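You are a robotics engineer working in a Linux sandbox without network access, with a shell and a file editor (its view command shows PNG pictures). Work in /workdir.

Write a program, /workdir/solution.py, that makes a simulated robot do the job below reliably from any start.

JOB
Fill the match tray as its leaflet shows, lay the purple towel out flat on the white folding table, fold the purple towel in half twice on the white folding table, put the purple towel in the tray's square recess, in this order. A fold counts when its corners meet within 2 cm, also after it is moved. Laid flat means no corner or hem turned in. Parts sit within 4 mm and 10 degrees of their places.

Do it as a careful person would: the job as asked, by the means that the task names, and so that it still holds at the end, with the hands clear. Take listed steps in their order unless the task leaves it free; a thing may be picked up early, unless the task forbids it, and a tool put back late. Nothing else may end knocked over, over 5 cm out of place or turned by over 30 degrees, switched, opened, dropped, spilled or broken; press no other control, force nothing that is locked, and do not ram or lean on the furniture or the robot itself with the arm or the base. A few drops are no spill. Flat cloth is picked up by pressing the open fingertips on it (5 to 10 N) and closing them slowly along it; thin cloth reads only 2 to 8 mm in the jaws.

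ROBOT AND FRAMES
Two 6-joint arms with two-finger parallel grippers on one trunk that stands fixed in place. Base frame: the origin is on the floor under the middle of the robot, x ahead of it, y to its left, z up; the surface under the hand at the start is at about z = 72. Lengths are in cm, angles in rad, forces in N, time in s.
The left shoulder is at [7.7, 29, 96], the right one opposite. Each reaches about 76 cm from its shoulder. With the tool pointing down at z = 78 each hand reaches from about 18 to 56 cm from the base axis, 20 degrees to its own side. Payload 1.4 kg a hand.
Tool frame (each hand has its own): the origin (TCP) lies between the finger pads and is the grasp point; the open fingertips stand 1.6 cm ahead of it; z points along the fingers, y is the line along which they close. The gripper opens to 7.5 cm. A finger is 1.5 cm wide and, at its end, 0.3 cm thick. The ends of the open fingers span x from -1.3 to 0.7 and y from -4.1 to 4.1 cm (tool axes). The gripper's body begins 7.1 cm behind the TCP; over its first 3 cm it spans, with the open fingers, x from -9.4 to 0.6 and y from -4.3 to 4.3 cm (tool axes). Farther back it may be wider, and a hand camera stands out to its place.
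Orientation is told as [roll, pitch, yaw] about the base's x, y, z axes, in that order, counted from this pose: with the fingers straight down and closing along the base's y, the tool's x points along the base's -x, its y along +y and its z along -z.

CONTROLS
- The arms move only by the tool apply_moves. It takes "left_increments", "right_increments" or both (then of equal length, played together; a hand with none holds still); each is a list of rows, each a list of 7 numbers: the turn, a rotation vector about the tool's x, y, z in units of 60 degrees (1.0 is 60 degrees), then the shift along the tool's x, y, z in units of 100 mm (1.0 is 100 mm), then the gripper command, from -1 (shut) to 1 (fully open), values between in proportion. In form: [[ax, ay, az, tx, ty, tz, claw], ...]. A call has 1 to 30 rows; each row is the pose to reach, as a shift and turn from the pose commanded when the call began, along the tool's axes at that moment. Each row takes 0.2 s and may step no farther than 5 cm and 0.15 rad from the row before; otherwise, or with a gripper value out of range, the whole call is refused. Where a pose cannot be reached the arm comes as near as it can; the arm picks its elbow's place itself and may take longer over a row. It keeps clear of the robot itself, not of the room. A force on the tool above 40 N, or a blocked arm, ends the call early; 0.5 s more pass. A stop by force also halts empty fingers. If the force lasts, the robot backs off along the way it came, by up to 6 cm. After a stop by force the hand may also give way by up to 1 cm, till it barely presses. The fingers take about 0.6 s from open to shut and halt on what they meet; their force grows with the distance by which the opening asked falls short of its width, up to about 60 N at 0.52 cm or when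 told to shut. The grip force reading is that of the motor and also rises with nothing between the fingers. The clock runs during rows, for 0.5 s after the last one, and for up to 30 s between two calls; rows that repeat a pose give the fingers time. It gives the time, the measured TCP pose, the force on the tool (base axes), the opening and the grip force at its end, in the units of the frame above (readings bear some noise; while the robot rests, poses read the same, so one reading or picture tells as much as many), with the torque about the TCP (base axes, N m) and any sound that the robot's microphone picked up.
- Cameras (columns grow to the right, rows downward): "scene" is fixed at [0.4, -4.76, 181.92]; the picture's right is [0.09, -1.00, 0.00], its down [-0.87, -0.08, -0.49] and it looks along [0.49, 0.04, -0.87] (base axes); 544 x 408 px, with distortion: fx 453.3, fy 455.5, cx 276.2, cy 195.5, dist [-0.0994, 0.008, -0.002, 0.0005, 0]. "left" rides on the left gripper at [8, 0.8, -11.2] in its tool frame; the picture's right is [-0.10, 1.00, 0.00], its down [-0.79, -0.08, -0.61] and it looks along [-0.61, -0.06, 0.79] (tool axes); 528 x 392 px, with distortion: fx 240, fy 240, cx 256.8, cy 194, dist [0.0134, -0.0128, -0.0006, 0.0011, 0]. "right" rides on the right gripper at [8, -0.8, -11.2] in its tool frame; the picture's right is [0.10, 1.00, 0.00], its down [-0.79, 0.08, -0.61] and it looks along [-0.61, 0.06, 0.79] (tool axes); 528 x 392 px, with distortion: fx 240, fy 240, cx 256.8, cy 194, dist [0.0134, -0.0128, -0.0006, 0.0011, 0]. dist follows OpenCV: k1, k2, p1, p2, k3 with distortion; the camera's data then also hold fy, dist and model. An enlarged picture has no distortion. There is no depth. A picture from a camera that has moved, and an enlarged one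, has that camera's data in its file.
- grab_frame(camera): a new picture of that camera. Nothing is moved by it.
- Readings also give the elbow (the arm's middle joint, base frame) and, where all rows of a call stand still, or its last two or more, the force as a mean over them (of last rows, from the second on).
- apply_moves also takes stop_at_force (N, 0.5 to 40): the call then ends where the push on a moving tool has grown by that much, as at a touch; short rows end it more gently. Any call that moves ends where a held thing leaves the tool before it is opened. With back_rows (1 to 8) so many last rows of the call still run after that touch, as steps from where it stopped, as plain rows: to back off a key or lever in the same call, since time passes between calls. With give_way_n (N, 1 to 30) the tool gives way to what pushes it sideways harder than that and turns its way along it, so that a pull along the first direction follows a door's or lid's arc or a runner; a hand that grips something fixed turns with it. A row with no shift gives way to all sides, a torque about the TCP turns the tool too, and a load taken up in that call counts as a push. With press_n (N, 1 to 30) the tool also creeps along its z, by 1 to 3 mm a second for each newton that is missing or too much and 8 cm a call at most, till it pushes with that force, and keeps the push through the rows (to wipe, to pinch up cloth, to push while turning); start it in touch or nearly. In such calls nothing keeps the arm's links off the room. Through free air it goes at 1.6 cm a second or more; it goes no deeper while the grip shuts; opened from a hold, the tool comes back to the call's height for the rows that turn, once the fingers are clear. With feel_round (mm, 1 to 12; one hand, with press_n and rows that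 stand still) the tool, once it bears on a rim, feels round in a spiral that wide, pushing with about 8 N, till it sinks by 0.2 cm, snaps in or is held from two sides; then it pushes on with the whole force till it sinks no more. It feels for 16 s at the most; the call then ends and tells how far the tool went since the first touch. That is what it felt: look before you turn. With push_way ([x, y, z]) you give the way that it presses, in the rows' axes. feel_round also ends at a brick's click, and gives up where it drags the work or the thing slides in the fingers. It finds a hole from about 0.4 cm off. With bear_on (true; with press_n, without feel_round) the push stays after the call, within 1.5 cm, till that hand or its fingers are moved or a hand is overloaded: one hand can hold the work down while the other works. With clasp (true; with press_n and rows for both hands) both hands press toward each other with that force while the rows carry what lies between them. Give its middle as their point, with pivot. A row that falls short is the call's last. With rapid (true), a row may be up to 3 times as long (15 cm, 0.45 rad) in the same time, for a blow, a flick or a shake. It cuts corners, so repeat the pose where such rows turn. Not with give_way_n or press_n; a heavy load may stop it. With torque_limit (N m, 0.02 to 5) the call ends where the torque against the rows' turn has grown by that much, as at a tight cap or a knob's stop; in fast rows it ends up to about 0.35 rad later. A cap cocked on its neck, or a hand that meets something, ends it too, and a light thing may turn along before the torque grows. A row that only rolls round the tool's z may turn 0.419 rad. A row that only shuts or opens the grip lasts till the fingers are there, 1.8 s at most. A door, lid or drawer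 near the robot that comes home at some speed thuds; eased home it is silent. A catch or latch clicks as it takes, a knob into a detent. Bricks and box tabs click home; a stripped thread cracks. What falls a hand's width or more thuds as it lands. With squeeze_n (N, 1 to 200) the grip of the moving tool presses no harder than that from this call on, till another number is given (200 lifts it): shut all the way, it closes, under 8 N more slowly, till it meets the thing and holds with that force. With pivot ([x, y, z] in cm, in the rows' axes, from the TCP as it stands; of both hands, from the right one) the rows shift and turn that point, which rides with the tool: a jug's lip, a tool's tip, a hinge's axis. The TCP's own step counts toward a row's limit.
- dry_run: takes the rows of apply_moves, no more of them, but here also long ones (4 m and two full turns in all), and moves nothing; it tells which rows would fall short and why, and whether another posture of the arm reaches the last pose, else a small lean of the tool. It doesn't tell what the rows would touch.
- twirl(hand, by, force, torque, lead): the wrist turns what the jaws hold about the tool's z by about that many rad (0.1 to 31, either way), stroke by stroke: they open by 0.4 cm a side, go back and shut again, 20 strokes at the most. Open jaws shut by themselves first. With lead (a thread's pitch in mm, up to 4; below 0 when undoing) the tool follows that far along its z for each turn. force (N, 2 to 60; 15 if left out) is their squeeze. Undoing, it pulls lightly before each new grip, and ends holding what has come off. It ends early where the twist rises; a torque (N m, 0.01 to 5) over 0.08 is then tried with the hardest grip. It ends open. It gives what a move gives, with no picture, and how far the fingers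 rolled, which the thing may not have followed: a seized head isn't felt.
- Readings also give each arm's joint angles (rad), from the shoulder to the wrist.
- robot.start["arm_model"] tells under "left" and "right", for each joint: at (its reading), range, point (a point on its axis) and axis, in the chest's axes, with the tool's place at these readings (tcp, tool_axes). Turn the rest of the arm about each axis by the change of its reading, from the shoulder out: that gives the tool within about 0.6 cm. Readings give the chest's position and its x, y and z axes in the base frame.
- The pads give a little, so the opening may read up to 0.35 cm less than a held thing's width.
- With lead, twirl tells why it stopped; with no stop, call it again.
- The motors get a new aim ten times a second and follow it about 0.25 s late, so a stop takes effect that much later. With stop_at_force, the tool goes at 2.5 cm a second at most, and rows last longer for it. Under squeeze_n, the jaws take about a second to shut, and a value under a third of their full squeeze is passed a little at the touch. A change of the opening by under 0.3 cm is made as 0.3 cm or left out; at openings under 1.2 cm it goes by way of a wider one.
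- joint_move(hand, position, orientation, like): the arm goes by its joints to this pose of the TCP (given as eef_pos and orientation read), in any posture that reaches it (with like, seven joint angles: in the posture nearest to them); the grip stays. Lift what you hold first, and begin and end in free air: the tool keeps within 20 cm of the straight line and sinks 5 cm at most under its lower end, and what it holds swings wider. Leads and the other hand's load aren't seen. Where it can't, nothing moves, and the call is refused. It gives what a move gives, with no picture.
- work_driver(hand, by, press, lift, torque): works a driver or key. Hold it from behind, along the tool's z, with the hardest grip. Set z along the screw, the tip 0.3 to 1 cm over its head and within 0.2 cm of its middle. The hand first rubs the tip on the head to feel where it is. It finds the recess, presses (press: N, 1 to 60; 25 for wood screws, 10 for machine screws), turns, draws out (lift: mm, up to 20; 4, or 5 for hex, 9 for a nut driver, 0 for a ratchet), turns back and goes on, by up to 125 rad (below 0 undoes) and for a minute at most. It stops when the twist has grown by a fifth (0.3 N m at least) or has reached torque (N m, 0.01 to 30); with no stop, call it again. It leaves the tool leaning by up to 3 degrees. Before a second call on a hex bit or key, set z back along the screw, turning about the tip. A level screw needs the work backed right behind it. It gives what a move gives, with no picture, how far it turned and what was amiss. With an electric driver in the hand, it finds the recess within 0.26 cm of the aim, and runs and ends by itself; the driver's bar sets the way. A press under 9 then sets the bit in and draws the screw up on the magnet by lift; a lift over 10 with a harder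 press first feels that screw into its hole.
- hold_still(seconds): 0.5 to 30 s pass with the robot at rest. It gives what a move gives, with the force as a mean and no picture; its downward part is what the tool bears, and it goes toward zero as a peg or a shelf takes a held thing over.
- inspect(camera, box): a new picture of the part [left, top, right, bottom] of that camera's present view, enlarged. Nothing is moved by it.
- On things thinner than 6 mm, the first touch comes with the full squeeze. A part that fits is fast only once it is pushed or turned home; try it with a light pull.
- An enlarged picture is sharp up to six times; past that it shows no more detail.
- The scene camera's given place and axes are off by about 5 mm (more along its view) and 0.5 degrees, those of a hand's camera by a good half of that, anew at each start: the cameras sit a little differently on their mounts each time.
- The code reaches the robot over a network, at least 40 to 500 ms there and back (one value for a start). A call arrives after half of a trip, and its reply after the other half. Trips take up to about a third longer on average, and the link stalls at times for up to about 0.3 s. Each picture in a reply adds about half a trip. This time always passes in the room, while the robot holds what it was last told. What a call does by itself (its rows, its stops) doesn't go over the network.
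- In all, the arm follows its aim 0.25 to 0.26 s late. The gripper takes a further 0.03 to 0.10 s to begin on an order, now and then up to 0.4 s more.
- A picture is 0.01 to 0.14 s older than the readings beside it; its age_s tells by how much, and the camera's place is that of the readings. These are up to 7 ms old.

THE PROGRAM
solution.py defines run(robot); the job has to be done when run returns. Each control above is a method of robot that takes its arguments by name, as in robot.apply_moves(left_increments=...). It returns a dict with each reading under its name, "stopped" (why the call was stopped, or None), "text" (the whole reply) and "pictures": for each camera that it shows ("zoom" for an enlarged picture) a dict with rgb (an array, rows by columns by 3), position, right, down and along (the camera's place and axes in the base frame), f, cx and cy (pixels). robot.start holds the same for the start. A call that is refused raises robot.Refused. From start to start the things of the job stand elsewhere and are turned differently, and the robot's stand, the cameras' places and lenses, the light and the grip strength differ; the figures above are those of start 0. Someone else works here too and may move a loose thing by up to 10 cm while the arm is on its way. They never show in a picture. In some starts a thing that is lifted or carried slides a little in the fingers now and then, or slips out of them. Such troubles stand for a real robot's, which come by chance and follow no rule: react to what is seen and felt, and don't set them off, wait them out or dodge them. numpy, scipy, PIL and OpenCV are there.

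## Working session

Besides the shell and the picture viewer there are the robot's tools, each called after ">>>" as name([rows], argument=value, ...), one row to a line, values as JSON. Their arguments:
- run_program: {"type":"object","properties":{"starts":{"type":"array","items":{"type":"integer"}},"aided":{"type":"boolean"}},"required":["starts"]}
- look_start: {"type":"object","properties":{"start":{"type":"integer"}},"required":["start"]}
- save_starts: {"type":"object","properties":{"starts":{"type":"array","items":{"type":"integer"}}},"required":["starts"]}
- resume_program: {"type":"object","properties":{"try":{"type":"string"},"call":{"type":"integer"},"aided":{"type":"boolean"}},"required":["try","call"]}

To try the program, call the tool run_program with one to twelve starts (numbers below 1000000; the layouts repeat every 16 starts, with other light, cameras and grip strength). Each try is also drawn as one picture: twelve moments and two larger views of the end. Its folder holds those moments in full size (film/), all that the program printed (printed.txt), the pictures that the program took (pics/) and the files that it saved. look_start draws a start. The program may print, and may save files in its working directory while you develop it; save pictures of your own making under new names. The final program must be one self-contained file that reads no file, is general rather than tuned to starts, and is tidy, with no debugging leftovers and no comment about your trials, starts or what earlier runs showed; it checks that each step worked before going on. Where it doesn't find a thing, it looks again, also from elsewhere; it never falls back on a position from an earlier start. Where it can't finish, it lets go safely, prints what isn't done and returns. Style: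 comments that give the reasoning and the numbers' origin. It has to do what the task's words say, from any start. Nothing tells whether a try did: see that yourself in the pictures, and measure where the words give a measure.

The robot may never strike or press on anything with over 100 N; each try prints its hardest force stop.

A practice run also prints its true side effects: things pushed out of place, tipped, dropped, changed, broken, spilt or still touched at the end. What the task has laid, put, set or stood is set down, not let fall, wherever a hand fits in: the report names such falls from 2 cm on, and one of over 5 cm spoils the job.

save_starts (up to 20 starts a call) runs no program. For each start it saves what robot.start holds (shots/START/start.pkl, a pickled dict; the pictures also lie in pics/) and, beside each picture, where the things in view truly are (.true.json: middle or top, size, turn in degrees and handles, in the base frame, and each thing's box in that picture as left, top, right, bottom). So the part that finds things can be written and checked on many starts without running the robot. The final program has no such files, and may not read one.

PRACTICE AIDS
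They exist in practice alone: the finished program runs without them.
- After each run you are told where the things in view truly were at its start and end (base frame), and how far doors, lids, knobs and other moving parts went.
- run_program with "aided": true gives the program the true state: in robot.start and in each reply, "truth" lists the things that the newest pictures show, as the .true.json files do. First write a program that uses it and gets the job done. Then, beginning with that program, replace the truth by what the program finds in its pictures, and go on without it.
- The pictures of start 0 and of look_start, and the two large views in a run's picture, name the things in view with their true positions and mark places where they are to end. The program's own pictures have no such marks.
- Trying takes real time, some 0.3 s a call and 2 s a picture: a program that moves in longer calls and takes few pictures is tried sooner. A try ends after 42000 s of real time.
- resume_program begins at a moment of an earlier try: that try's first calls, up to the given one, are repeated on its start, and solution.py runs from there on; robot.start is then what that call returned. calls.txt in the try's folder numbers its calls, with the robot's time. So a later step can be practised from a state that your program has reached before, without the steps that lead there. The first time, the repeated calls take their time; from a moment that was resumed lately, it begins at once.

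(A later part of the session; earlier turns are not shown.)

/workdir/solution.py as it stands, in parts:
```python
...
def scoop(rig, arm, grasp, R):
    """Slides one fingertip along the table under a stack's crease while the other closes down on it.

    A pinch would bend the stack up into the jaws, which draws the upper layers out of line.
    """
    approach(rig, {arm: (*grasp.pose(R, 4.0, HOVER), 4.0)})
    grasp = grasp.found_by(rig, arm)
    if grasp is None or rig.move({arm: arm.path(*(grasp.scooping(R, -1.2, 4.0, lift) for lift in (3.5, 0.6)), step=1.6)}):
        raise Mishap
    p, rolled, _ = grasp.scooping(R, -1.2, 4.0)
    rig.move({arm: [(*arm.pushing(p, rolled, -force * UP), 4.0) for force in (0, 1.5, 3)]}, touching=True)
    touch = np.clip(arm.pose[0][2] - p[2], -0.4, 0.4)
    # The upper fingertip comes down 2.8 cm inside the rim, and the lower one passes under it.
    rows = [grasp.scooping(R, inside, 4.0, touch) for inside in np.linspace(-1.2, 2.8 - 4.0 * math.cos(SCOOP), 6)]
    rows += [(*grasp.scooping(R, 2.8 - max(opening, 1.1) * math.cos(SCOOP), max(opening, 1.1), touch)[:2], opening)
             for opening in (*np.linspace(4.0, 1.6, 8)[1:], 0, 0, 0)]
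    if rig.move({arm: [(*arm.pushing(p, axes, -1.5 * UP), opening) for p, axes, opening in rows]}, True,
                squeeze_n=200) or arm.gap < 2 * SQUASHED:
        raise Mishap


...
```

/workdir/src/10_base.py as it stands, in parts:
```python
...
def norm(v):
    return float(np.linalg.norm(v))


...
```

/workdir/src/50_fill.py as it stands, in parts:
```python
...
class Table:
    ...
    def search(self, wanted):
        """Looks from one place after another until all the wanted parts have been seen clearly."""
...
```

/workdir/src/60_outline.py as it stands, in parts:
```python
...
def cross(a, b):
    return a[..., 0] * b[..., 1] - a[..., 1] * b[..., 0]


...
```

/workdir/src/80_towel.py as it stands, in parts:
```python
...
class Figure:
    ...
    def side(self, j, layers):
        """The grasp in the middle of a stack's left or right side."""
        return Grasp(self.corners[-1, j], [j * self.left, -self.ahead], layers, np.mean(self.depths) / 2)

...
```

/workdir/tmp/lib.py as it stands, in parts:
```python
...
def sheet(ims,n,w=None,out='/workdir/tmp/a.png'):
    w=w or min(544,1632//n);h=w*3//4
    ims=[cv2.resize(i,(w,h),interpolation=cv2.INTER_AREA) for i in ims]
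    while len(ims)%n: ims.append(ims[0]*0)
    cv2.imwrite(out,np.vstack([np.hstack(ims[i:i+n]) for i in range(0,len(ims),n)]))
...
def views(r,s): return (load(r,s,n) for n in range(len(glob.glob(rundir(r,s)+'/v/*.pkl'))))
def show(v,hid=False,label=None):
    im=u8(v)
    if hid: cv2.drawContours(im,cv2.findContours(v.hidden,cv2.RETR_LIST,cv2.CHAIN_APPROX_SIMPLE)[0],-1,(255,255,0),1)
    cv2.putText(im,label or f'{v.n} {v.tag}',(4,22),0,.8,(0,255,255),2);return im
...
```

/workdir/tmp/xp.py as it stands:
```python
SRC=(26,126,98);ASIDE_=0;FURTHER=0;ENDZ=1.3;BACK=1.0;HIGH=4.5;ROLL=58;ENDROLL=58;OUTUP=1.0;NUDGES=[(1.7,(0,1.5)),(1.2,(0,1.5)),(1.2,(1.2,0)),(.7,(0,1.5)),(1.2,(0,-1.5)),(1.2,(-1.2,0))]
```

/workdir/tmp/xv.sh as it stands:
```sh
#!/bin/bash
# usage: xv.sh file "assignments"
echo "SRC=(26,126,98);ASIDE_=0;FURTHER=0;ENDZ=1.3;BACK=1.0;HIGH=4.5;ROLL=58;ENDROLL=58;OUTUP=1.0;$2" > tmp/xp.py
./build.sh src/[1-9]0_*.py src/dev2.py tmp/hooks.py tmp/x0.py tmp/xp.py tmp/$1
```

>>> resume_program(try="026_start126", call=370, aided=true)

```text
start 126: the program ran to its end; ended at 657 s after 52 calls; force stops 0; side effects: none; picture: runs/033_start126/film.png
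truly, at the start (base frame, cm): red match ball middle [25.8, -6.2, 75.8], turned -91.0 degrees; yellow match ball middle [31.8, 10.3, 75.1], turned 172.0 degrees; white match ball middle [41.8, -6.6, 75.8], turned -91.0 degrees; blue match chalk middle [36.6, 1.8, 73.3], turned 53.0 degrees; green match chalk middle [28.7, -13.5, 73.3], turned -35.0 degrees; sand shot timer middle [51.8, -15.1, 74.5], turned 147.0 degrees; capped tip pick middle [41.8, 6.4, 74.1], turned -138.0 degrees; round tip shaper middle [22.9, -15.4, 73.5], turned -80.0 degrees; purple towel middle [59.9, -3.4, 73.9], its own corners [[53.7, -4.0, 72.3], [58.5, -11.6, 72.3], [62.0, -11.4, 72.9], [65.7, 10.0, 72.8]], 39% lying open; white folding table top [54.0, 30.0, 72.0], turned -90.0 degrees; tray's square recess top [33.0, -29.9, 72.4], turned -90.0 degrees; black ball rest middle [33.8, -6.4, 72.6], turned -91.0 degrees; wooden match tray middle [39.5, -29.9, 72.9], turned -90.0 degrees
truly, at the end (base frame, cm): red match ball middle [46.3, -29.9, 75.9], turned 150.0 degrees; yellow match ball middle [46.3, -36.9, 75.9], turned 52.0 degrees; white match ball middle [46.3, -22.9, 75.9], turned -106.0 degrees; blue match chalk middle [53.3, -21.4, 73.7], turned 0.0 degrees; green match chalk middle [53.3, -25.8, 73.7], turned 0.0 degrees; sand shot timer middle [53.4, -30.1, 74.9], turned 89.0 degrees; capped tip pick middle [53.3, -34.1, 74.5], turned 114.0 degrees; round tip shaper middle [53.2, -38.3, 73.9], turned 115.0 degrees; purple towel middle [35.0, 22.5, 73.2], its own corners [[29.9, 29.4, 74.0], [31.1, 30.6, 73.1], [31.6, 29.9, 72.8], [30.6, 29.8, 72.3]], 28% lying open; tray's square recess top [33.0, -29.9, 72.4], turned -90.0 degrees; black ball rest middle [33.8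, -6.4, 72.6], turned -91.0 degrees; green t-shirt middle [36.9, 62.0, 75.5], its own corners (two of the hem, then the upper outer ends) [[28.8, 62.5, 72.2], [36.4, 64.3, 72.1], [38.5, 52.2, 72.1], [30.8, 69.3, 72.3]], the middle of its top edge [46.1, 56.7, 72.2], 17% lying open; wooden match tray middle [39.5, -29.9, 72.9], turned -90.0 degrees
ok
```

```bash
cd /workdir; grep -h -A8 -E "Traceback" $(ls -d runs/*/ | tail -1)dev.txt; grep -E "RES|tilt" $(ls -d runs/*/ | tail -1)dev.txt | cut -c20-
```

```text
S start          [-0.4 -0.6  1.8] [0.4 0.8 0.8] [1.  0.1 0.5] A [30.  27.1 72.3] maxH 1.61 max3 2.03
S pressed 1.7    [-0.6 -0.7  1.5] [0.3 0.8 0.9] [0.9 0.2 0.5] A [30.1 27.1 72.3] maxH 1.75 max3 2.01 tip [31.21 24.28 73.75] F [-1.5  0.   1.5]
S drag           [-0.5 -0.6  1.5] [0.5 0.8 0.9] [1.  0.1 0.5] A [30.5 28.4 72.3] maxH 1.72 max3 1.93 tip [31.51 25.63 73.69] F [ 0.4 -0.1  1.3]
S up             [-0.5 -0.5  1.8] [0.5 0.8 0.9] [1.  0.1 0.5] A [30.5 28.4 72.3] maxH 1.64 max3 2.07 tip [31.68 25.67 75.99] F [ 0.6  0.3 -0.5]
S pressed 1.2    [-0.5 -0.6  1.4] [0.5 0.8 1. ] [1.  0.1 0.5] A [30.5 28.4 72.3] maxH 1.72 max3 1.88 tip [31.71 25.56 73.39] F [ 0.2 -0.7  3.3]
S drag           [-0.6 -0.7  1.3] [0.5 0.7 1. ] [0.9 0.  0.5] A [30.8 29.6 72.3] maxH 1.78 max3 1.84 tip [31.91 26.87 73.36] F [ 0.  -1.8  3.4]
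S up             [-0.6 -0.5  1.7] [0.5 0.8 0.9] [1.  0.  0.5] A [30.8 29.6 72.3] maxH 1.70 max3 2.06 tip [31.97 26.8  76.01] F [-0.1 -1.1 -1. ]
ES pressed 1.2    [-0.6 -0.6  1.4] [0.5 0.7 1. ] [0.9 0.  0.5] A [30.8 29.6 72.3] maxH 1.70 max3 1.85 tip [31.94 26.81 73.48] F [0.7 0.  2.4]
ES drag           [-0.6 -0.6  1.4] [0.5 0.7 1. ] [0.9 0.  0.5] A [31.1 29.6 72.3] maxH 1.70 max3 1.85 tip [32.41 26.62 73.43] F [-1.3  0.2  2.7]
ES up             [-0.6 -0.4  1.7] [0.6 0.8 0.9] [1.  0.1 0.5] A [31.  29.6 72.3] maxH 1.70 max3 2.06 tip [32.34 26.61 75.99] F [ 1.6  0.3 -0.8]
ES pressed 0.7    [-0.6 -0.6  1.3] [0.4 0.7 1. ] [0.9 0.  0.5] A [31.1 29.6 72.3] maxH 1.64 max3 1.80 tip [32.07 26.81 73.21] F [-0.7 -1.   6.8]
ES drag           [-0.7 -0.6  1.3] [0.5 0.7 1. ] [0.9 0.  0.5] A [31.3 30.8 72.3] maxH 1.77 max3 1.89 tip [32.2  27.99 73.18] F [ 0.  -1.3  5. ]
ES up             [-0.6 -0.4  1.7] [0.6 0.7 0.9] [1.  0.  0.5] A [31.3 30.8 72.3] maxH 1.65 max3 2.04 tip [32.16 27.96 75.94] F [ 0.1  0.  -1. ]
ES pressed 1.2    [-0.7 -0.5  1.3] [0.5 0.7 1. ] [0.9 0.  0.5] A [31.3 30.8 72.3] maxH 1.70 max3 1.86 tip [32.21 27.98 73.47] F [-0.1 -0.5  2.4]
ES drag           [-0.7 -0.5  1.3] [0.5 0.7 1. ] [ 0.9 -0.1  0.5] A [31.1 29.7 72.3] maxH 1.70 max3 1.83 tip [32.04 26.85 73.4 ] F [0.7 1.1 3. ]
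ES up             [-0.7 -0.4  1.7] [0.5 0.7 0.8] [0.9 0.  0.5] A [31.  29.8 72.3] maxH 1.65 max3 2.04 tip [32.16 26.85 75.96] F [ 0.   0.7 -0.6]
ES pressed 1.2    [-0.8 -0.6  1.3] [0.4 0.7 1. ] [0.9 0.  0.5] A [31.  29.8 72.3] maxH 1.80 max3 1.97 tip [31.94 27.08 73.4 ] F [-0.2 -0.9  2.4]
ES drag           [-0.8 -0.5  1.4] [0.4 0.7 0.9] [0.9 0.  0.5] A [30.6 29.8 72.3] maxH 1.77 max3 1.99 tip [31.49 27.19 73.44] F [2.1 0.3 1.7]
ES up             [-0.7 -0.4  1.7] [0.5 0.8 0.8] [1.  0.1 0.5] A [30.6 29.8 72.3] maxH 1.77 max3 2.14 tip [31.39 27.22 75.97] F [-0.8 -0.7 -0.5]
```

```bash
cd /workdir && cat tmp/e9.py; awk '/transfer True/{p=1} p{print} /\] fold True/{if(p)exit}' runs/026_start126/dev.txt | cut -c1-260
```

```text
ROUNDS=16
FORCED=set()
def _cm(self,figure):
    closeups(self,'fold%d'%self.folds)
    o=own();d=np.linalg.norm((o[:,None]-o)[...,:2],axis=-1);worst=np.sort(d,1)[:,1].max() if self.folds==1 else d.max()
    log('corners_meet true',worst)
    if D.time>820: return True
    if START%2 and self.folds not in FORCED and D.time<720: FORCED.add(self.folds);return False
    return worst<(1.6 if self.folds==1 else 1.8)
Towel.corners_meet=_cm
_see9=Towel.see
def _s9(self):
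    if D.time>900 and self.folds is None or D.time>1000: raise Trouble('dev cap')
    return _see9(self)
Towel.see=_s9
_fetch9=fetch
def fetch(table,part):
    if D.time>640: raise Trouble('dev cap')
    return _fetch9(table,part)
_run=run
def run(robot):
    try: _run(robot)
    except Exception as e:
        log(_tb.format_exc()); print('error',repr(e))
    D.rig.look();log('FINAL CORNERS',*corners_line());print(spread4())
[ 523.6 2011 p82] transfer True 
[ 532.8 2032 p83] found_by left [53.96 24.17 72.  ] [ 0.1  -0.85  0.  ] to true [-0.36  0.48  1.5 ]
[ 532.8 2034 p84] found_by right [51.77 -0.55 72.  ] [0.47 0.53 0.  ] to true [-0.24 -0.28  0.3 ]
[ 534.5 2038 p84]        pinch l inner 2.78 z 1.78 outer -0.55 z 1.77 gap 3.33 F [-1.3 -0.1  1.3]
[ 534.5 2038 p84]        pinch r inner 2.32 z 2.29 outer -1.01 z 2.34 gap 3.33 F [-0.7 -1.2  1.4]
[ 538.1 2064 p84]        pinch l inner 2.88 z 0.78 outer -0.45 z 0.76 gap 3.33 F [-0.8  2.1 -0.1]
[ 538.1 2064 p84]        pinch r inner 2.60 z 0.94 outer -0.73 z 0.96 gap 3.33 F [ 1.4 -0.8  0.9]
[ 539.8 2092 p84]        pinch l inner 3.08 z 0.31 outer -0.25 z 0.27 gap 3.33 F [-0.3  1.1 10.3]
[ 539.8 2092 p84]        pinch r inner 2.83 z -0.09 outer -0.50 z -0.11 gap 3.33 F [-1.  -2.5 11.3]
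[ 542.2 2144 p84]        pinch l inner 2.32 z 0.31 outer 1.94 z 0.32 gap 0.38 F [3.15 0.34 7.67]
[ 542.2 2144 p84]        pinch r inner 2.15 z 0.11 outer 1.70 z 0.11 gap 0.45 F [2.97 0.46 6.33]
[ 542.2 2144 p84] pinch [('left', (-95, 25), 'gap', 0.38, 'tip', array([51.48, 18.53, 72.32]), 'bite', array([-3.5 , -4.53,  0.  ])), ('right', (85, 31), 'gap', 0.45, 'tip', array([50.8 ,  5.21, 72.11]), 'bite', array([-2.34,  5.24,  0.  ]))]
[ 543.8 2185 p84] follow 4 [('l', array([49.59, 18.8 , 74.99]), 'off', array([ 0.1 , -0.1 , -0.21]), 0.38), ('r', array([48.73,  5.37, 75.24]), 'off', array([0.08, 0.04, 0.05]), 0.45)]
[ 547.6 2266 p84] follow 16 [('l', array([35.6 , 21.44, 78.38]), 'off', array([ 0.01, -0.09,  0.17]), 0.38), ('r', array([33.92,  6.91, 79.1 ]), 'off', array([0.27, 0.76, 0.59]), 0.45)]
[ 547.6 2270 p85] found_by left [28.61 27.06 72.  ] [ 1.17 -0.49  0.  ] to true [ 0.22 -0.07  0.3 ]
[ 547.6 2275 p86] found_by right [26.24  1.29 72.  ] [ 1.07 -0.1   0.  ] to true [-0.41  0.21  0.5 ]
[ 550.0 2317 p86] follow 7 [('l', array([33.  , 21.4 , 73.52]), 'off', array([-0.17, -0.33,  0.  ]), 0.38), ('r', array([31.1 ,  6.91, 73.96]), 'off', array([0.25, 0.64, 0.4 ]), 0.45)]
[ 550.0 2325 p88]    own [[26.9, 1.4, 72.5], [33.4, 2.5, 74.4], [31.3, 26.1, 74.7], [30.0, 26.4, 72.3]] maxH 25.19 max3 25.19
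[ 554.7 2413 p88]        release l inner 2.61 z 0.30 outer -1.34 z 0.30 gap 3.95 F [ 1.5  0.1 -0.5]
[ 554.7 2413 p88]        release r inner 2.80 z 0.45 outer -1.19 z 0.44 gap 3.99 F [ 1.3  0.3 -0.6]
[ 556.1 2424 p88]        release l inner 2.75 z 6.52 outer -1.20 z 6.49 gap 3.95 F [ 0.8  0.5 -1.8]
[ 556.1 2424 p88]        release r inner 2.82 z 6.49 outer -1.17 z 6.48 gap 3.99 F [ 0.5  0.3 -0.8]
[ 556.1 2424 p88] fold True
```

```bash
cd /workdir && cat > tmp/f7.py <<'E'
exec(open('/workdir/tmp/lib.py').read())
ims=[]
for s in map(int,sys.argv[2:]):
    vs=[v for v in views(int(sys.argv[1]),s) if v.tag in('fold 7','fold1 hand')]
    k=[i for i,v in enumerate(vs[:-3]) if v.tag=='fold 7' and vs[i+1].tag=='fold 7' and vs[i+1].n==v.n+1 and vs[i+2].tag=='fold1 hand'][-1]
    ims+=[show(vs[k+j],label=f'{s} {vs[k+j].n} {vs[k+j].cam}') for j in (0,2,1,3)]
sheet(ims,4)
E
python3 tmp/f7.py 26 126 125 116 123; grep -h -A1 "follow 7" runs/026_start1*/dev.txt | grep own | grep -v "maxH [0-9]\." | cut -c20-140
```

```text
  own [[27.3, 13.9, 72.3], [34.1, 15.4, 74.9], [35.4, 37.9, 75.6], [31.1, 39.1, 72.3]] maxH 25.48 max3 25.54
   own [[30.9, 38.2, 72.3], [27.2, 13.0, 72.3], [30.0, 14.4, 76.0], [36.2, 37.1, 73.6]] maxH 25.73 max3 25.76
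  own [[27.3, 1.4, 72.6], [33.0, 2.0, 74.2], [33.5, 25.9, 76.1], [30.4, 26.8, 72.6]] maxH 25.59 max3 25.59
  own [[27.8, 20.9, 72.5], [28.9, -4.8, 72.3], [34.2, -3.4, 73.5], [33.6, 20.4, 73.6]] maxH 25.72 max3 25.72
   own [[29.4, 6.9, 77.3], [37.3, 28.3, 74.0], [31.6, 30.1, 72.3], [26.7, 5.0, 72.3]] maxH 25.60 max3 25.65
  own [[28.2, 22.0, 72.8], [27.1, -3.2, 72.3], [32.3, -2.1, 74.2], [34.1, 21.2, 73.7]] maxH 25.38 max3 25.42
  own [[27.3, 5.9, 72.3], [31.0, 6.9, 75.8], [35.6, 30.2, 75.4], [30.5, 31.2, 72.3]] maxH 25.68 max3 25.86
   own [[28.9, 9.8, 75.9], [26.8, 7.7, 72.6], [31.1, 33.0, 72.3], [37.4, 30.8, 74.2]] maxH 25.66 max3 25.66
  own [[26.9, 11.5, 72.8], [32.3, 12.7, 75.3], [35.4, 35.8, 75.3], [30.9, 36.8, 72.3]] maxH 25.74 max3 25.86
  own [[26.9, 11.2, 72.4], [32.6, 12.9, 74.2], [34.0, 36.0, 75.8], [29.5, 36.8, 72.3]] maxH 25.80 max3 26.02
  own [[27.6, 17.6, 72.6], [28.4, -8.1, 72.3], [33.5, -7.3, 74.2], [33.2, 17.1, 73.5]] maxH 25.71 max3 25.71
  own [[32.2, 3.0, 73.9], [36.1, 24.9, 76.2], [31.3, 27.6, 73.2], [26.6, 3.0, 72.3]] maxH 25.04 max3 25.06
   own [[27.6, 2.5, 72.5], [33.8, 3.5, 74.5], [32.1, 26.4, 75.3], [31.0, 27.9, 72.3]] maxH 25.63 max3 25.63
  own [[26.9, 1.4, 72.5], [33.4, 2.5, 74.4], [31.3, 26.1, 74.7], [30.0, 26.4, 72.3]] maxH 25.19 max3 25.19
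```

View /workdir/tmp/a.png

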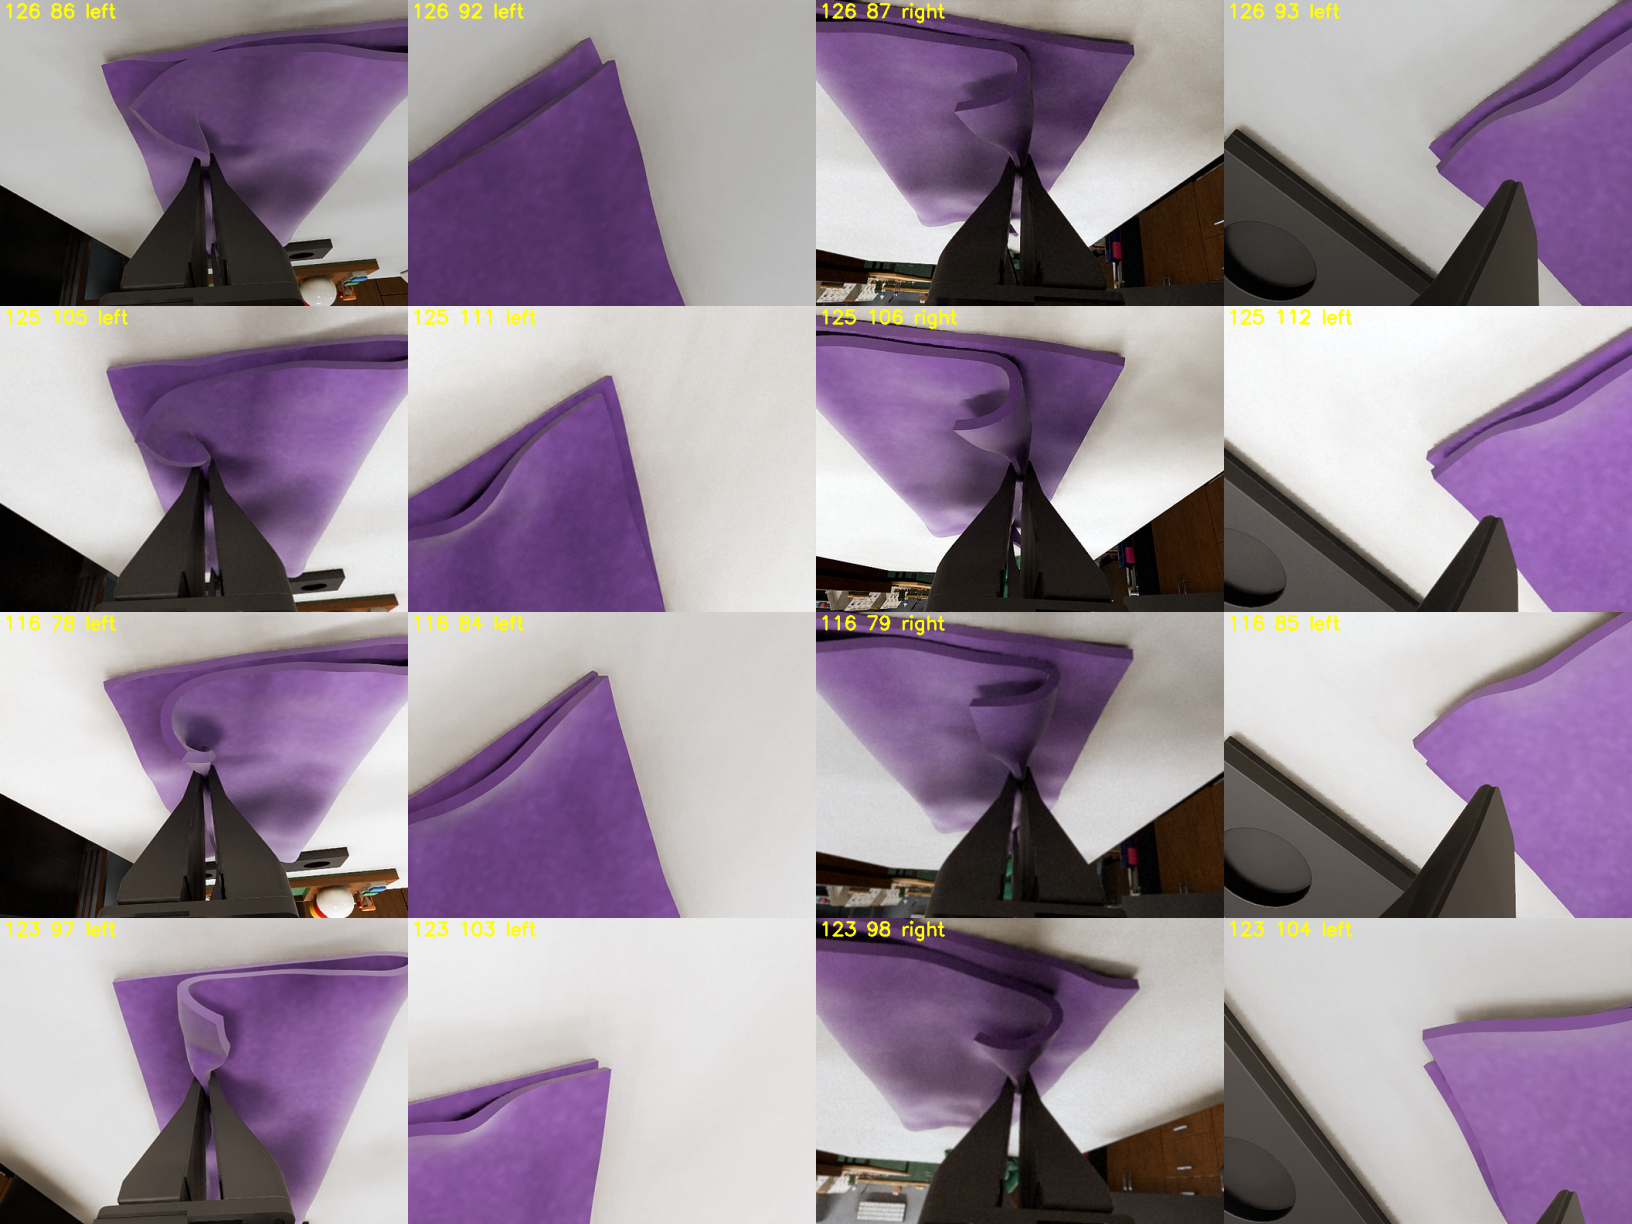

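```bash
cd /workdir && cat > tmp/fe.py <<'E'
import sys,re,numpy as np
np.set_printoptions(precision=1,suppress=True,linewidth=220,floatmode='fixed',sign=' ')
V=lambda s:[np.array(list(map(float,m.replace(',',' ').split()))) for m in re.findall(r'\[([-\d. ,]+)\]',s[20:])]
rows=[]
for s in sys.argv[2:]:
    L=open(f'/workdir/runs/{sys.argv[1]}_start{s}/dev.txt').read().split('\n')
    for i,l in enumerate(L):
        if '] fold True' not in l: continue
        j=max(k for k in range(i) if 'TRUE open' in L[k]);o0=np.array(eval(re.search(r'(\[\[.*\]\])',L[j])[1]))
        if float(L[j].split('open')[1].split()[0])<.93: continue
        k=min(k for k in range(i,len(L)) if 'TRUE open' in L[k]);o=np.array(eval(re.search(r'(\[\[.*\]\])',L[k])[1]))
        e=[o0[1]-o0[0],o0[2]-o0[1]];a=max([k*x for x in e for k in(1,-1)],key=lambda x:x[0]);a=a/np.linalg.norm(a);lf=np.cross([0,0,1],a);A=np.array([a,lf,[0,0,1]])
        idx={(p,q):int((o0@(p*a+q*lf)).argmax()) for p in(1,-1) for q in(1,-1)};seg=L[j:i]
        pre=np.array(eval(re.search(r'(\[\[.*\]\])',[x for x in seg if '  own' in x][-1])[1]))
        pl=[x for x in seg if '] pinch [' in x][0]
        for side,q in(('right',-1),('left',1)):
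            fb=[V(x) for x in seg if 'found_by '+side in x]
            pin=[x for x in seg if 'pinch '+side[0]+' inner' in x];rel=[x for x in seg if 'release '+side[0] in x][0]
            g=lambda x:[float(v) for v in re.findall(r'(?:inner|z|gap) (-?[\d.]+)',x)]
            out=A@(o[idx[1,q]]-o[idx[-1,q]]);t=re.search(r"'%s', \((-?\d+), (-?\d+)\)"%side,pl).groups()
            f=lambda v:A@v[2] if len(v)>2 else np.full(3,np.nan)
            rows.append((side,s,out,f(fb[0]),f(fb[-1]),A@(o[idx[-1,q]]-pre[idx[-1,q]]),A@(pre[idx[1,q]]-pre[idx[-1,q]]),g(pin[-2])[0],g(pin[-1])[0],g(pin[-1])[-1],g(rel)[:2],t))
for r in sorted(rows,key=lambda r:(r[0],r[2][0])): print(r[0][0],r[1],'out',r[2],'pick',r[3],'tgt',r[4],'botmoved',r[5][:2],'flap',r[6][[0,2]],'bite',*r[7:])
E
python3 tmp/fe.py 026 115 116 117 118 119 121 123 124 125 126
```

```text
l 117 out [ 0.1  0.1  1.0] pick [ 0.4  0.1  0.5] tgt [ 0.3  0.2  0.5] botmoved [-0.1  0.1] flap [ 5.8  1.1] bite 2.81 2.21 0.42 [2.56, 0.31] ('-87', '18')
l 118 out [ 0.1  0.3  1.5] pick [ 0.4  0.2  0.3] tgt [ 0.4  0.1  0.3] botmoved [ 0.0  0.0] flap [ 5.9  1.7] bite 2.75 2.24 0.34 [2.57, 0.39] ('-100', '25')
l 123 out [ 0.1  0.3  0.7] pick [ 0.1  0.2  0.3] tgt [ 0.4 -0.1  0.3] botmoved [-0.0  0.1] flap [ 4.5  3.0] bite 2.67 2.26 0.47 [2.84, 0.33] ('-100', '10')
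l 125 out [ 0.2 -0.6  0.6] pick [-0.3  0.3  0.5] tgt [ 0.0  0.2  0.3] botmoved [-0.2 -0.0] flap [ 1.3  3.0] bite 2.62 2.22 0.4 [2.86, 0.43] ('-98', '18')
l 116 out [ 0.2  0.0  0.6] pick [-0.1  0.3  0.8] tgt [ 0.0 -0.1  0.5] botmoved [-0.4  0.1] flap [ 3.1  3.5] bite 2.64 2.28 0.42 [2.79, 0.34] ('-98', '25')
l 124 out [ 0.2 -0.2  1.0] pick [ 0.4  0.2  0.3] tgt [ 0.0  0.0  0.5] botmoved [ 0.2  0.1] flap [ 5.6  0.9] bite 2.87 2.43 0.46 [2.77, 0.27] ('-90', '10')
l 119 out [ 0.3  0.5  0.6] pick [-0.3  0.2  0.3] tgt [ 0.0 -0.1  0.8] botmoved [-0.0  0.1] flap [ 5.9  0.9] bite 2.87 2.31 0.47 [2.92, 0.33] ('-93', '25')
l 123 out [ 0.3  0.2  0.6] pick [ 0.2  0.2  0.3] tgt [ 0.1 -0.1  0.3] botmoved [-0.1 -0.0] flap [ 4.5  3.5] bite 3.02 2.23 0.37 [2.82, 0.45] ('-97', '10')
l 115 out [ 0.3 -0.1  0.6] pick [ 0.1  0.2  0.5] tgt [-0.1 -0.0  0.3] botmoved [-0.1 -0.0] flap [ 4.4  3.3] bite 3.03 2.46 0.47 [2.71, 0.44] ('-100', '10')
l 125 out [ 0.4  0.2  0.5] pick [-0.4  0.3  0.3] tgt [ 0.2 -0.1  1.2] botmoved [-0.7 -0.0] flap [ 5.1  3.0] bite 2.61 2.18 0.4 [2.93, 0.34] ('-101', '18')
l 115 out [ 0.6  0.4  1.4] pick [-0.4  0.4  0.3] tgt [-0.2 -0.1  0.3] botmoved [ 0.2  0.2] flap [ 5.4  1.3] bite 2.91 2.34 0.51 [2.83, 0.41] ('-100', '10')
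l 121 out [ 0.7  0.6  0.7] pick [ 0.5 -0.2  0.3] tgt [ 0.0 -0.3  0.3] botmoved [-0.2 -0.1] flap [ 6.5  1.9] bite 3.0 2.37 0.36 [2.72, 0.52] ('-100', '18')
l 121 out [ 0.8  0.2  0.8] pick [-0.1 -0.1  0.4] tgt [ 0.0 -0.1  0.3] botmoved [-0.1  0.1] flap [ 5.2  3.1] bite 2.93 2.36 0.43 [2.87, 0.38] ('-98', '10')
l 126 out [ 0.9  0.4  0.7] pick [-0.4  0.5  1.5] tgt [ 0.2 -0.1  0.3] botmoved [-0.1  0.2] flap [ 1.3  2.4] bite 3.08 2.32 0.38 [2.61, 0.3] ('-95', '25')
r 123 out [-1.3  1.2  1.4] pick [ 0.6  0.3  0.3] tgt [ 0.2 -0.1  0.4] botmoved [-0.1 -0.1] flap [ 5.5  1.8] bite 2.95 2.35 0.37 [2.74, 0.43] ('73', '41')
r 123 out [-1.1  1.0  1.0] pick [ 0.3  0.3  0.3] tgt [ 0.2  0.1  0.9] botmoved [ 0.0 -0.1] flap [ 5.1  2.5] bite 2.87 2.21 0.34 [2.7, 0.42] ('80', '41')
r 116 out [-1.0  0.8  1.2] pick [ 0.4 -0.2  0.3] tgt [ 0.2  0.0  0.7] botmoved [ 0.0  0.0] flap [ 5.6  1.6] bite 2.98 2.29 0.34 [2.81, 0.61] ('82', '31')
r 118 out [-0.9  1.1  0.3] pick [ 0.1 -0.1  0.7] tgt [ 0.1  0.3  0.3] botmoved [ 0.0 -0.1] flap [ 2.2  5.0] bite 2.76 2.2 0.42 [2.74, 0.57] ('80', '31')
r 121 out [-0.7  1.5  0.4] pick [ 0.3 -0.3  0.4] tgt [ 0.3 -0.0  0.6] botmoved [-0.1 -0.1] flap [ 1.7  3.3] bite 2.91 2.14 0.4 [2.64, 0.3] ('80', '36')
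r 119 out [-0.5  0.7  1.0] pick [-0.1 -0.4  0.5] tgt [ 0.3 -0.4  0.3] botmoved [-0.1 -0.1] flap [ 5.1  1.9] bite 2.86 2.14 0.44 [2.69, 0.47] ('87', '25')
r 124 out [-0.5  0.5  0.4] pick [-0.2 -0.4  1.2] tgt [-0.1  0.0  0.3] botmoved [-0.1  0.0] flap [ 5.2  1.9] bite 3.05 2.43 0.35 [3.04, 0.5] ('-270', '36')
r 125 out [-0.4  0.5  1.0] pick [-0.0 -0.4  0.5] tgt [ 0.1 -0.1  0.3] botmoved [ 0.0 -0.1] flap [ 5.4  1.6] bite 2.8 2.25 0.4 [2.83, 0.49] ('79', '31')
r 117 out [-0.4  0.4  0.8] pick [-0.1 -0.4  0.4] tgt [ 0.1  0.3  0.3] botmoved [-0.1  0.0] flap [ 5.4  1.2] bite 2.86 2.24 0.32 [2.75, 0.44] ('-267', '31')
r 115 out [ 0.1  0.6  0.6] pick [ 0.1 -0.0  0.5] tgt [ 0.1  0.2  0.3] botmoved [-0.3  0.2] flap [ 2.6  3.7] bite 2.69 1.95 0.35 [2.83, 0.12] ('70', '41')
r 115 out [ 0.2  0.5  2.2] pick [ 0.3 -0.1  0.3] tgt [ 0.1  0.3  0.3] botmoved [ 0.0 -0.1] flap [ 6.5  2.6] bite 2.75 2.1 0.47 [2.74, 0.19] ('70', '41')
r 125 out [ 0.2  0.3  1.2] pick [ 0.0 -0.4  0.3] tgt [ 0.1  0.0  0.5] botmoved [-0.2 -0.0] flap [ 6.0  2.0] bite 2.83 2.25 0.44 [2.75, 0.4] ('82', '31')
r 126 out [ 0.4  0.4  1.4] pick [-0.2 -0.3  0.3] tgt [-0.4  0.2  0.5] botmoved [ 0.0  0.0] flap [ 6.4  1.9] bite 2.83 2.15 0.45 [2.8, 0.45] ('85', '31')
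r 121 out [ 0.6  0.8  2.0] pick [ 0.4 -0.3  0.3] tgt [ 0.2 -0.2  0.3] botmoved [-0.2 -0.1] flap [ 3.5  3.5] bite 2.87 2.14 0.46 [2.68, 0.27] ('82', '36')
```

```bash
cd /workdir && cat > tmp/mc2.py <<'E'
import numpy as np,itertools
r=np.random.default_rng(0);N=60000;n=lambda s,k=2:r.normal(size=(N,k))*s
q=n(1,1)
R0=np.array([-.38,.74])+q*[.5,-.27]+n([.3,.22]);L0=np.array([.37,.16])+n([.27,.3]);f=n([.25,.2]);e0=n(.37);s1,s2,s3=n(.15),n(.15),n(.25)
def pts(v1,v2,e): return np.stack([-v1/2,v1/2,e+v2/2,e-v2/2],1) # D C B A ; outward = (-x,+y)
def mx(P,vis=None):
    d=np.linalg.norm(P[:,:,None]-P[:,None],axis=-1)
    return (d if vis is None else d*vis[:,:,None]*vis[:,None]).max((1,2))
def seen(P,top=True,bottom=False):
    O=P*[-1,1];vis=((O[:,:,None]>O[:,None]+.2).any(-1)|np.eye(4,dtype=bool)).all(-1)
    vis[:,0]|=top;vis[:,3]|=bottom
    return mx(P+r.normal(size=P.shape)*.12,vis)
d1,d2,de=(.1,.2),(0,.4),(.15,.6)
d,a,ax,b=.15,.6,.15,-.1
R=R0+[-d+b,d];L=L0+[d+b,d];v1=R*[1,-1]+[.5,1.87]+f;e=e0+[.05-ax,.14-a]
m1=np.maximum(np.hypot(*R.T),np.hypot(*L.T));P2=pts(v1,L,e);P3=pts(v1+d1+s1,L+d2+s2,e+de+s3);m2,m3=mx(P2),mx(P3)
bad=np.max([m1,m2,m3],0)>2;print('bad',bad.mean(),(m3>2).mean())
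c1=m1+n(.15,1)[:,0]
for top,bot in (False,False),(True,False),(True,True):
  for th in 1.5,1.65,1.8:
    for name,ok in ('1+2',(c1<1.85)&(seen(P2,top,bot)<th)),('1+2+3',(c1<1.85)&(seen(P2,top,bot)<th+.1)&(seen(P3,top,bot)<th)),('3',seen(P3,top,bot)<th):
        print(top,bot,th,name.ljust(6),'redo %.2f bad %.3f bad3 %.3f'%(1-ok.mean(),bad[ok].mean(),(m3[ok]>2).mean()))
E
python3 tmp/mc2.py
```

```text
bad 0.22478333333333333 0.14228333333333334
False False 1.5 1+2    redo 0.29 bad 0.119 bad3 0.106
False False 1.5 1+2+3  redo 0.36 bad 0.087 bad3 0.075
False False 1.5 3      redo 0.19 bad 0.163 bad3 0.079
False False 1.65 1+2    redo 0.24 bad 0.125 bad3 0.111
False False 1.65 1+2+3  redo 0.29 bad 0.092 bad3 0.079
False False 1.65 3      redo 0.14 bad 0.167 bad3 0.083
False False 1.8 1+2    redo 0.19 bad 0.133 bad3 0.119
False False 1.8 1+2+3  redo 0.24 bad 0.099 bad3 0.085
False False 1.8 3      redo 0.10 bad 0.172 bad3 0.087
True False 1.5 1+2    redo 0.39 bad 0.085 bad3 0.074
True False 1.5 1+2+3  redo 0.60 bad 0.024 bad3 0.013
True False 1.5 3      redo 0.48 bad 0.098 bad3 0.017
True False 1.65 1+2    redo 0.29 bad 0.098 bad3 0.086
True False 1.65 1+2+3  redo 0.48 bad 0.028 bad3 0.015
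True False 1.65 3      redo 0.36 bad 0.106 bad3 0.021
True False 1.8 1+2    redo 0.22 bad 0.114 bad3 0.101
True False 1.8 1+2+3  redo 0.37 bad 0.038 bad3 0.023
True False 1.8 3      redo 0.24 bad 0.115 bad3 0.027
True True 1.5 1+2    redo 0.48 bad 0.076 bad3 0.072
True True 1.5 1+2+3  redo 0.66 bad 0.007 bad3 0.004
True True 1.5 3      redo 0.53 bad 0.086 bad3 0.009
True True 1.65 1+2    redo 0.36 bad 0.086 bad3 0.083
True True 1.65 1+2+3  redo 0.52 bad 0.012 bad3 0.008
True True 1.65 3      redo 0.39 bad 0.092 bad3 0.012
True True 1.8 1+2    redo 0.27 bad 0.098 bad3 0.093
True True 1.8 1+2+3  redo 0.40 bad 0.021 bad3 0.015
True True 1.8 3      redo 0.27 bad 0.103 bad3 0.018
```

```bash
cd /workdir && tmp/xv.sh x6.py "ROLL=30;ENDROLL=50;FURTHER=1.0;ASIDE_=3.5;HIGH=8.5;BACK=3.5"
```

```text
(no output)
```

>>> resume_program(try="026_start126", call=370, aided=true)

```text
start 126: the program ran to its end; ended at 644 s after 27 calls; force stops 0; side effects: none; picture: runs/034_start126/film.png
truly, at the start (base frame, cm): red match ball middle [25.8, -6.2, 75.8], turned -91.0 degrees; yellow match ball middle [31.8, 10.3, 75.1], turned 172.0 degrees; white match ball middle [41.8, -6.6, 75.8], turned -91.0 degrees; blue match chalk middle [36.6, 1.8, 73.3], turned 53.0 degrees; green match chalk middle [28.7, -13.5, 73.3], turned -35.0 degrees; sand shot timer middle [51.8, -15.1, 74.5], turned 147.0 degrees; capped tip pick middle [41.8, 6.4, 74.1], turned -138.0 degrees; round tip shaper middle [22.9, -15.4, 73.5], turned -80.0 degrees; purple towel middle [59.9, -3.4, 73.9], its own corners [[53.7, -4.0, 72.3], [58.5, -11.6, 72.3], [62.0, -11.4, 72.9], [65.7, 10.0, 72.8]], 39% lying open; white folding table top [54.0, 30.0, 72.0], turned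 -90.0 degrees; tray's square recess top [33.0, -29.9, 72.4], turned -90.0 degrees; black ball rest middle [33.8, -6.4, 72.6], turned -91.0 degrees; wooden match tray middle [39.5, -29.9, 72.9], turned -90.0 degrees
truly, at the end (base frame, cm): red match ball middle [46.3, -29.9, 75.9], turned 150.0 degrees; yellow match ball middle [46.3, -36.9, 75.9], turned 52.0 degrees; white match ball middle [46.3, -22.9, 75.9], turned -106.0 degrees; blue match chalk middle [53.3, -21.4, 73.7], turned 0.0 degrees; green match chalk middle [53.3, -25.8, 73.7], turned 0.0 degrees; sand shot timer middle [53.4, -30.1, 74.9], turned 89.0 degrees; capped tip pick middle [53.3, -34.1, 74.5], turned 114.0 degrees; round tip shaper middle [53.2, -38.3, 73.9], turned 115.0 degrees; purple towel middle [32.6, -30.9, 73.7], its own corners [[25.5, -26.4, 74.5], [26.4, -24.7, 73.7], [27.0, -24.6, 73.2], [26.1, -25.2, 72.7]], 27% lying open; white folding table top [54.0, 30.0, 72.0], turned -90.0 degrees; tray's square recess top [33.0, -29.9, 72.4], turned -90.0 degrees; wooden match tray middle [39.5, -29.9, 72.9], turned -90.0 degrees; green t-shirt middle [36.9, 62.0, 75.5], its own corners (two of the hem, then the upper outer ends) [[28.8, 62.5, 72.2], [36.4, 64.3, 72.1], [38.5, 52.2, 72.1], [30.8, 69.3, 72.3]], the middle of its top edge [46.1, 56.7, 72.2], 17% lying open; black ball rest middle [33.8, -6.4, 72.6], turned -91.0 degrees
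ok
```

```bash
cd /workdir; grep -h -A8 -E "Traceback" $(ls -d runs/*/ | tail -1)dev.txt; grep -E "RES|tilt" $(ls -d runs/*/ | tail -1)dev.txt | cut -c20-;  tmp/xv.sh x6.py "ROLL=58;ENDROLL=58;FURTHER=0.5;ASIDE_=3.0;HIGH=4.0;BACK=0.8"; sed -i 's/squeeze_n=200) or arm.gap < 2/squeeze_n=7) or arm.gap < 2/' solution.py; grep -c "squeeze_n=7)" solution.py
```

```text
S start      [-0.4 -0.6  1.8] [0.4 0.8 0.8] [1.  0.1 0.5] A [30.  27.1 72.3] maxH 1.61 max3 2.03
S scooped    [-0.5 -0.6  1.8] [0.5 0.9 0.8] [1.  0.2 0.5] A [30.5 27.9 72.3] maxH 1.80 max3 2.14 tip [32.77 17.46 73.04] F [-0.79 -1.38  3.51] gap 0.73
S t=0.15     [-0.7 -0.8  1.8] [0.3 0.7 0.9] [1.  0.2 0.5] A [28.6 19.4 72.3] maxH 1.97 max3 2.36 tip [32.05 12.06 80.05] F [ 0.8  0.7 -0.9] gap 0.73
S t=0.85     [-0.6 -0.3  1.8] [0.2 1.2 0.8] [0.9 0.7 0.4] A [ 26.  -15.   72.3] maxH 1.80 max3 2.28 tip [ 30.26 -20.93  80.52] F [-1.3  0.3  0.4] gap 0.73
S t=1.00     [-0.6 -0.4  2.2] [0.3 1.1 1.2] [0.9 0.7 0.8] A [ 26.  -24.6  72.7] maxH 1.86 max3 2.33 tip [ 30.13 -31.08  80.57] F [-1.4  1.   0.5] gap 0.73
S down       [-0.5 -1.3  2.2] [0.3 0.5 1.4] [0.9 0.6 0.9] A [ 26.1 -25.2  72.7] maxH 2.36 max3 2.69 tip [ 30.42 -35.13  73.83] F [-0.7  0.2  2.3] gap 0.73
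ES open       [-0.6 -1.1  2.2] [0.3 0.5 1.4] [0.9 0.6 0.9] A [ 26.1 -25.2  72.7] maxH 2.27 max3 2.61 tip [ 30.42 -34.37  74.6 ] F [-0.2 -1.3 -0.1] gap 3.01
ES out        [-0.6 -1.2  2.2] [0.3 0.5 1.4] [0.9 0.6 0.9] A [ 26.1 -25.2  72.7] maxH 2.34 max3 2.68 tip [ 30.6  -38.42  75.51] F [-0.1  0.5  0.8] gap 3.01
ES up         [-0.6 -1.2  2.2] [0.3 0.5 1.4] [0.9 0.6 0.9] A [ 26.1 -25.2  72.7] maxH 2.34 max3 2.68 tip [ 30.37 -38.91  81.51] F [0.1 1.  0. ] gap 3.01
1
```

>>> resume_program(try="026_start126", call=370, aided=true)

```text
start 126: the program ran to its end; ended at 644 s after 28 calls; force stops 0; side effects: none; picture: runs/035_start126/film.png
truly, at the start (base frame, cm): red match ball middle [25.8, -6.2, 75.8], turned -91.0 degrees; yellow match ball middle [31.8, 10.3, 75.1], turned 172.0 degrees; white match ball middle [41.8, -6.6, 75.8], turned -91.0 degrees; blue match chalk middle [36.6, 1.8, 73.3], turned 53.0 degrees; green match chalk middle [28.7, -13.5, 73.3], turned -35.0 degrees; sand shot timer middle [51.8, -15.1, 74.5], turned 147.0 degrees; capped tip pick middle [41.8, 6.4, 74.1], turned -138.0 degrees; round tip shaper middle [22.9, -15.4, 73.5], turned -80.0 degrees; purple towel middle [59.9, -3.4, 73.9], its own corners [[53.7, -4.0, 72.3], [58.5, -11.6, 72.3], [62.0, -11.4, 72.9], [65.7, 10.0, 72.8]], 39% lying open; white folding table top [54.0, 30.0, 72.0], turned -90.0 degrees; tray's square recess top [33.0, -29.9, 72.4], turned -90.0 degrees; black ball rest middle [33.8, -6.4, 72.6], turned -91.0 degrees; wooden match tray middle [39.5, -29.9, 72.9], turned -90.0 degrees
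truly, at the end (base frame, cm): red match ball middle [46.3, -29.9, 75.9], turned 150.0 degrees; yellow match ball middle [46.3, -36.9, 75.9], turned 52.0 degrees; white match ball middle [46.3, -22.9, 75.9], turned -106.0 degrees; blue match chalk middle [53.3, -21.4, 73.7], turned 0.0 degrees; green match chalk middle [53.3, -25.8, 73.7], turned 0.0 degrees; sand shot timer middle [53.4, -30.1, 74.9], turned 89.0 degrees; capped tip pick middle [53.3, -34.1, 74.5], turned 114.0 degrees; round tip shaper middle [53.2, -38.3, 73.9], turned 115.0 degrees; purple towel middle [32.7, -29.7, 73.6], its own corners [[25.6, -25.2, 74.5], [26.8, -23.1, 73.7], [27.3, -23.3, 73.2], [26.5, -23.6, 72.7]], 27% lying open; white folding table top [54.0, 30.0, 72.0], turned -90.0 degrees; tray's square recess top [33.0, -29.9, 72.4], turned -90.0 degrees; wooden match tray middle [39.5, -29.9, 72.9], turned -90.0 degrees; green t-shirt middle [36.9, 62.0, 75.5], its own corners (two of the hem, then the upper outer ends) [[28.8, 62.5, 72.2], [36.4, 64.3, 72.1], [38.5, 52.2, 72.1], [30.8, 69.3, 72.3]], the middle of its top edge [46.1, 56.7, 72.2], 17% lying open; black ball rest middle [33.8, -6.4, 72.6], turned -91.0 degrees
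ok
```

```bash
cd /workdir; grep -h -A8 -E "Traceback" $(ls -d runs/*/ | tail -1)dev.txt; grep -E "RES|tilt" $(ls -d runs/*/ | tail -1)dev.txt | cut -c20-
```

```text
S start      [-0.4 -0.6  1.8] [0.4 0.8 0.8] [1.  0.1 0.5] A [30.  27.1 72.3] maxH 1.61 max3 2.03
S scooped    [-0.7 -0.7  1.9] [0.4 0.9 0.8] [0.9 0.2 0.5] A [30.5 27.8 72.3] maxH 1.94 max3 2.31 tip [32.28 17.36 72.85] F [-0.6  -2.44  3.69] gap 1.05
S t=0.15     [-0.8 -1.1  1.8] [0.4 0.7 0.9] [0.9 0.1 0.5] A [29.2 22.3 72.3] maxH 2.16 max3 2.45 tip [31.38 11.6  75.57] F [ 1.2  1.1 -0.6] gap 1.01
S t=0.85     [-0.8 -1.7  1.8] [0.3 0.4 1. ] [0.9 0.3 0.5] A [ 26.4 -12.5  72.3] maxH 2.62 max3 2.93 tip [ 29.85 -22.84  75.86] F [ 0.   1.3 -0.4] gap 1.01
S t=1.00     [-0.9 -1.5  2.2] [0.3 0.6 1.4] [0.7 0.4 0.9] A [ 26.5 -23.5  72.7] maxH 2.48 max3 2.80 tip [ 29.94 -33.63  75.84] F [-2.1  1.2 -0.2] gap 1.01
S down       [-0.9 -1.7  2.2] [0.3 0.4 1.4] [0.8 0.3 0.9] A [ 26.5 -23.6  72.7] maxH 2.62 max3 2.93 tip [ 29.86 -34.22  73.87] F [-0.7  0.5  1.3] gap 1.01
ES open       [-0.9 -1.6  2.2] [0.3 0.5 1.4] [0.8 0.3 0.9] A [ 26.5 -23.6  72.7] maxH 2.55 max3 2.86 tip [ 29.85 -33.71  74.55] F [ 0.8 -1.4  0.2] gap 3.04
ES out        [-0.9 -1.6  2.2] [0.3 0.5 1.4] [0.8 0.3 0.9] A [ 26.5 -23.6  72.7] maxH 2.55 max3 2.86 tip [ 29.89 -37.59  75.53] F [-0.3  0.1  0.4] gap 3.04
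ES up         [-0.9 -1.6  2.2] [0.3 0.5 1.4] [0.8 0.3 0.9] A [ 26.5 -23.6  72.7] maxH 2.55 max3 2.86 tip [ 30.02 -38.19  81.58] F [ 0.1 -0.3 -1.4] gap 3.04
```

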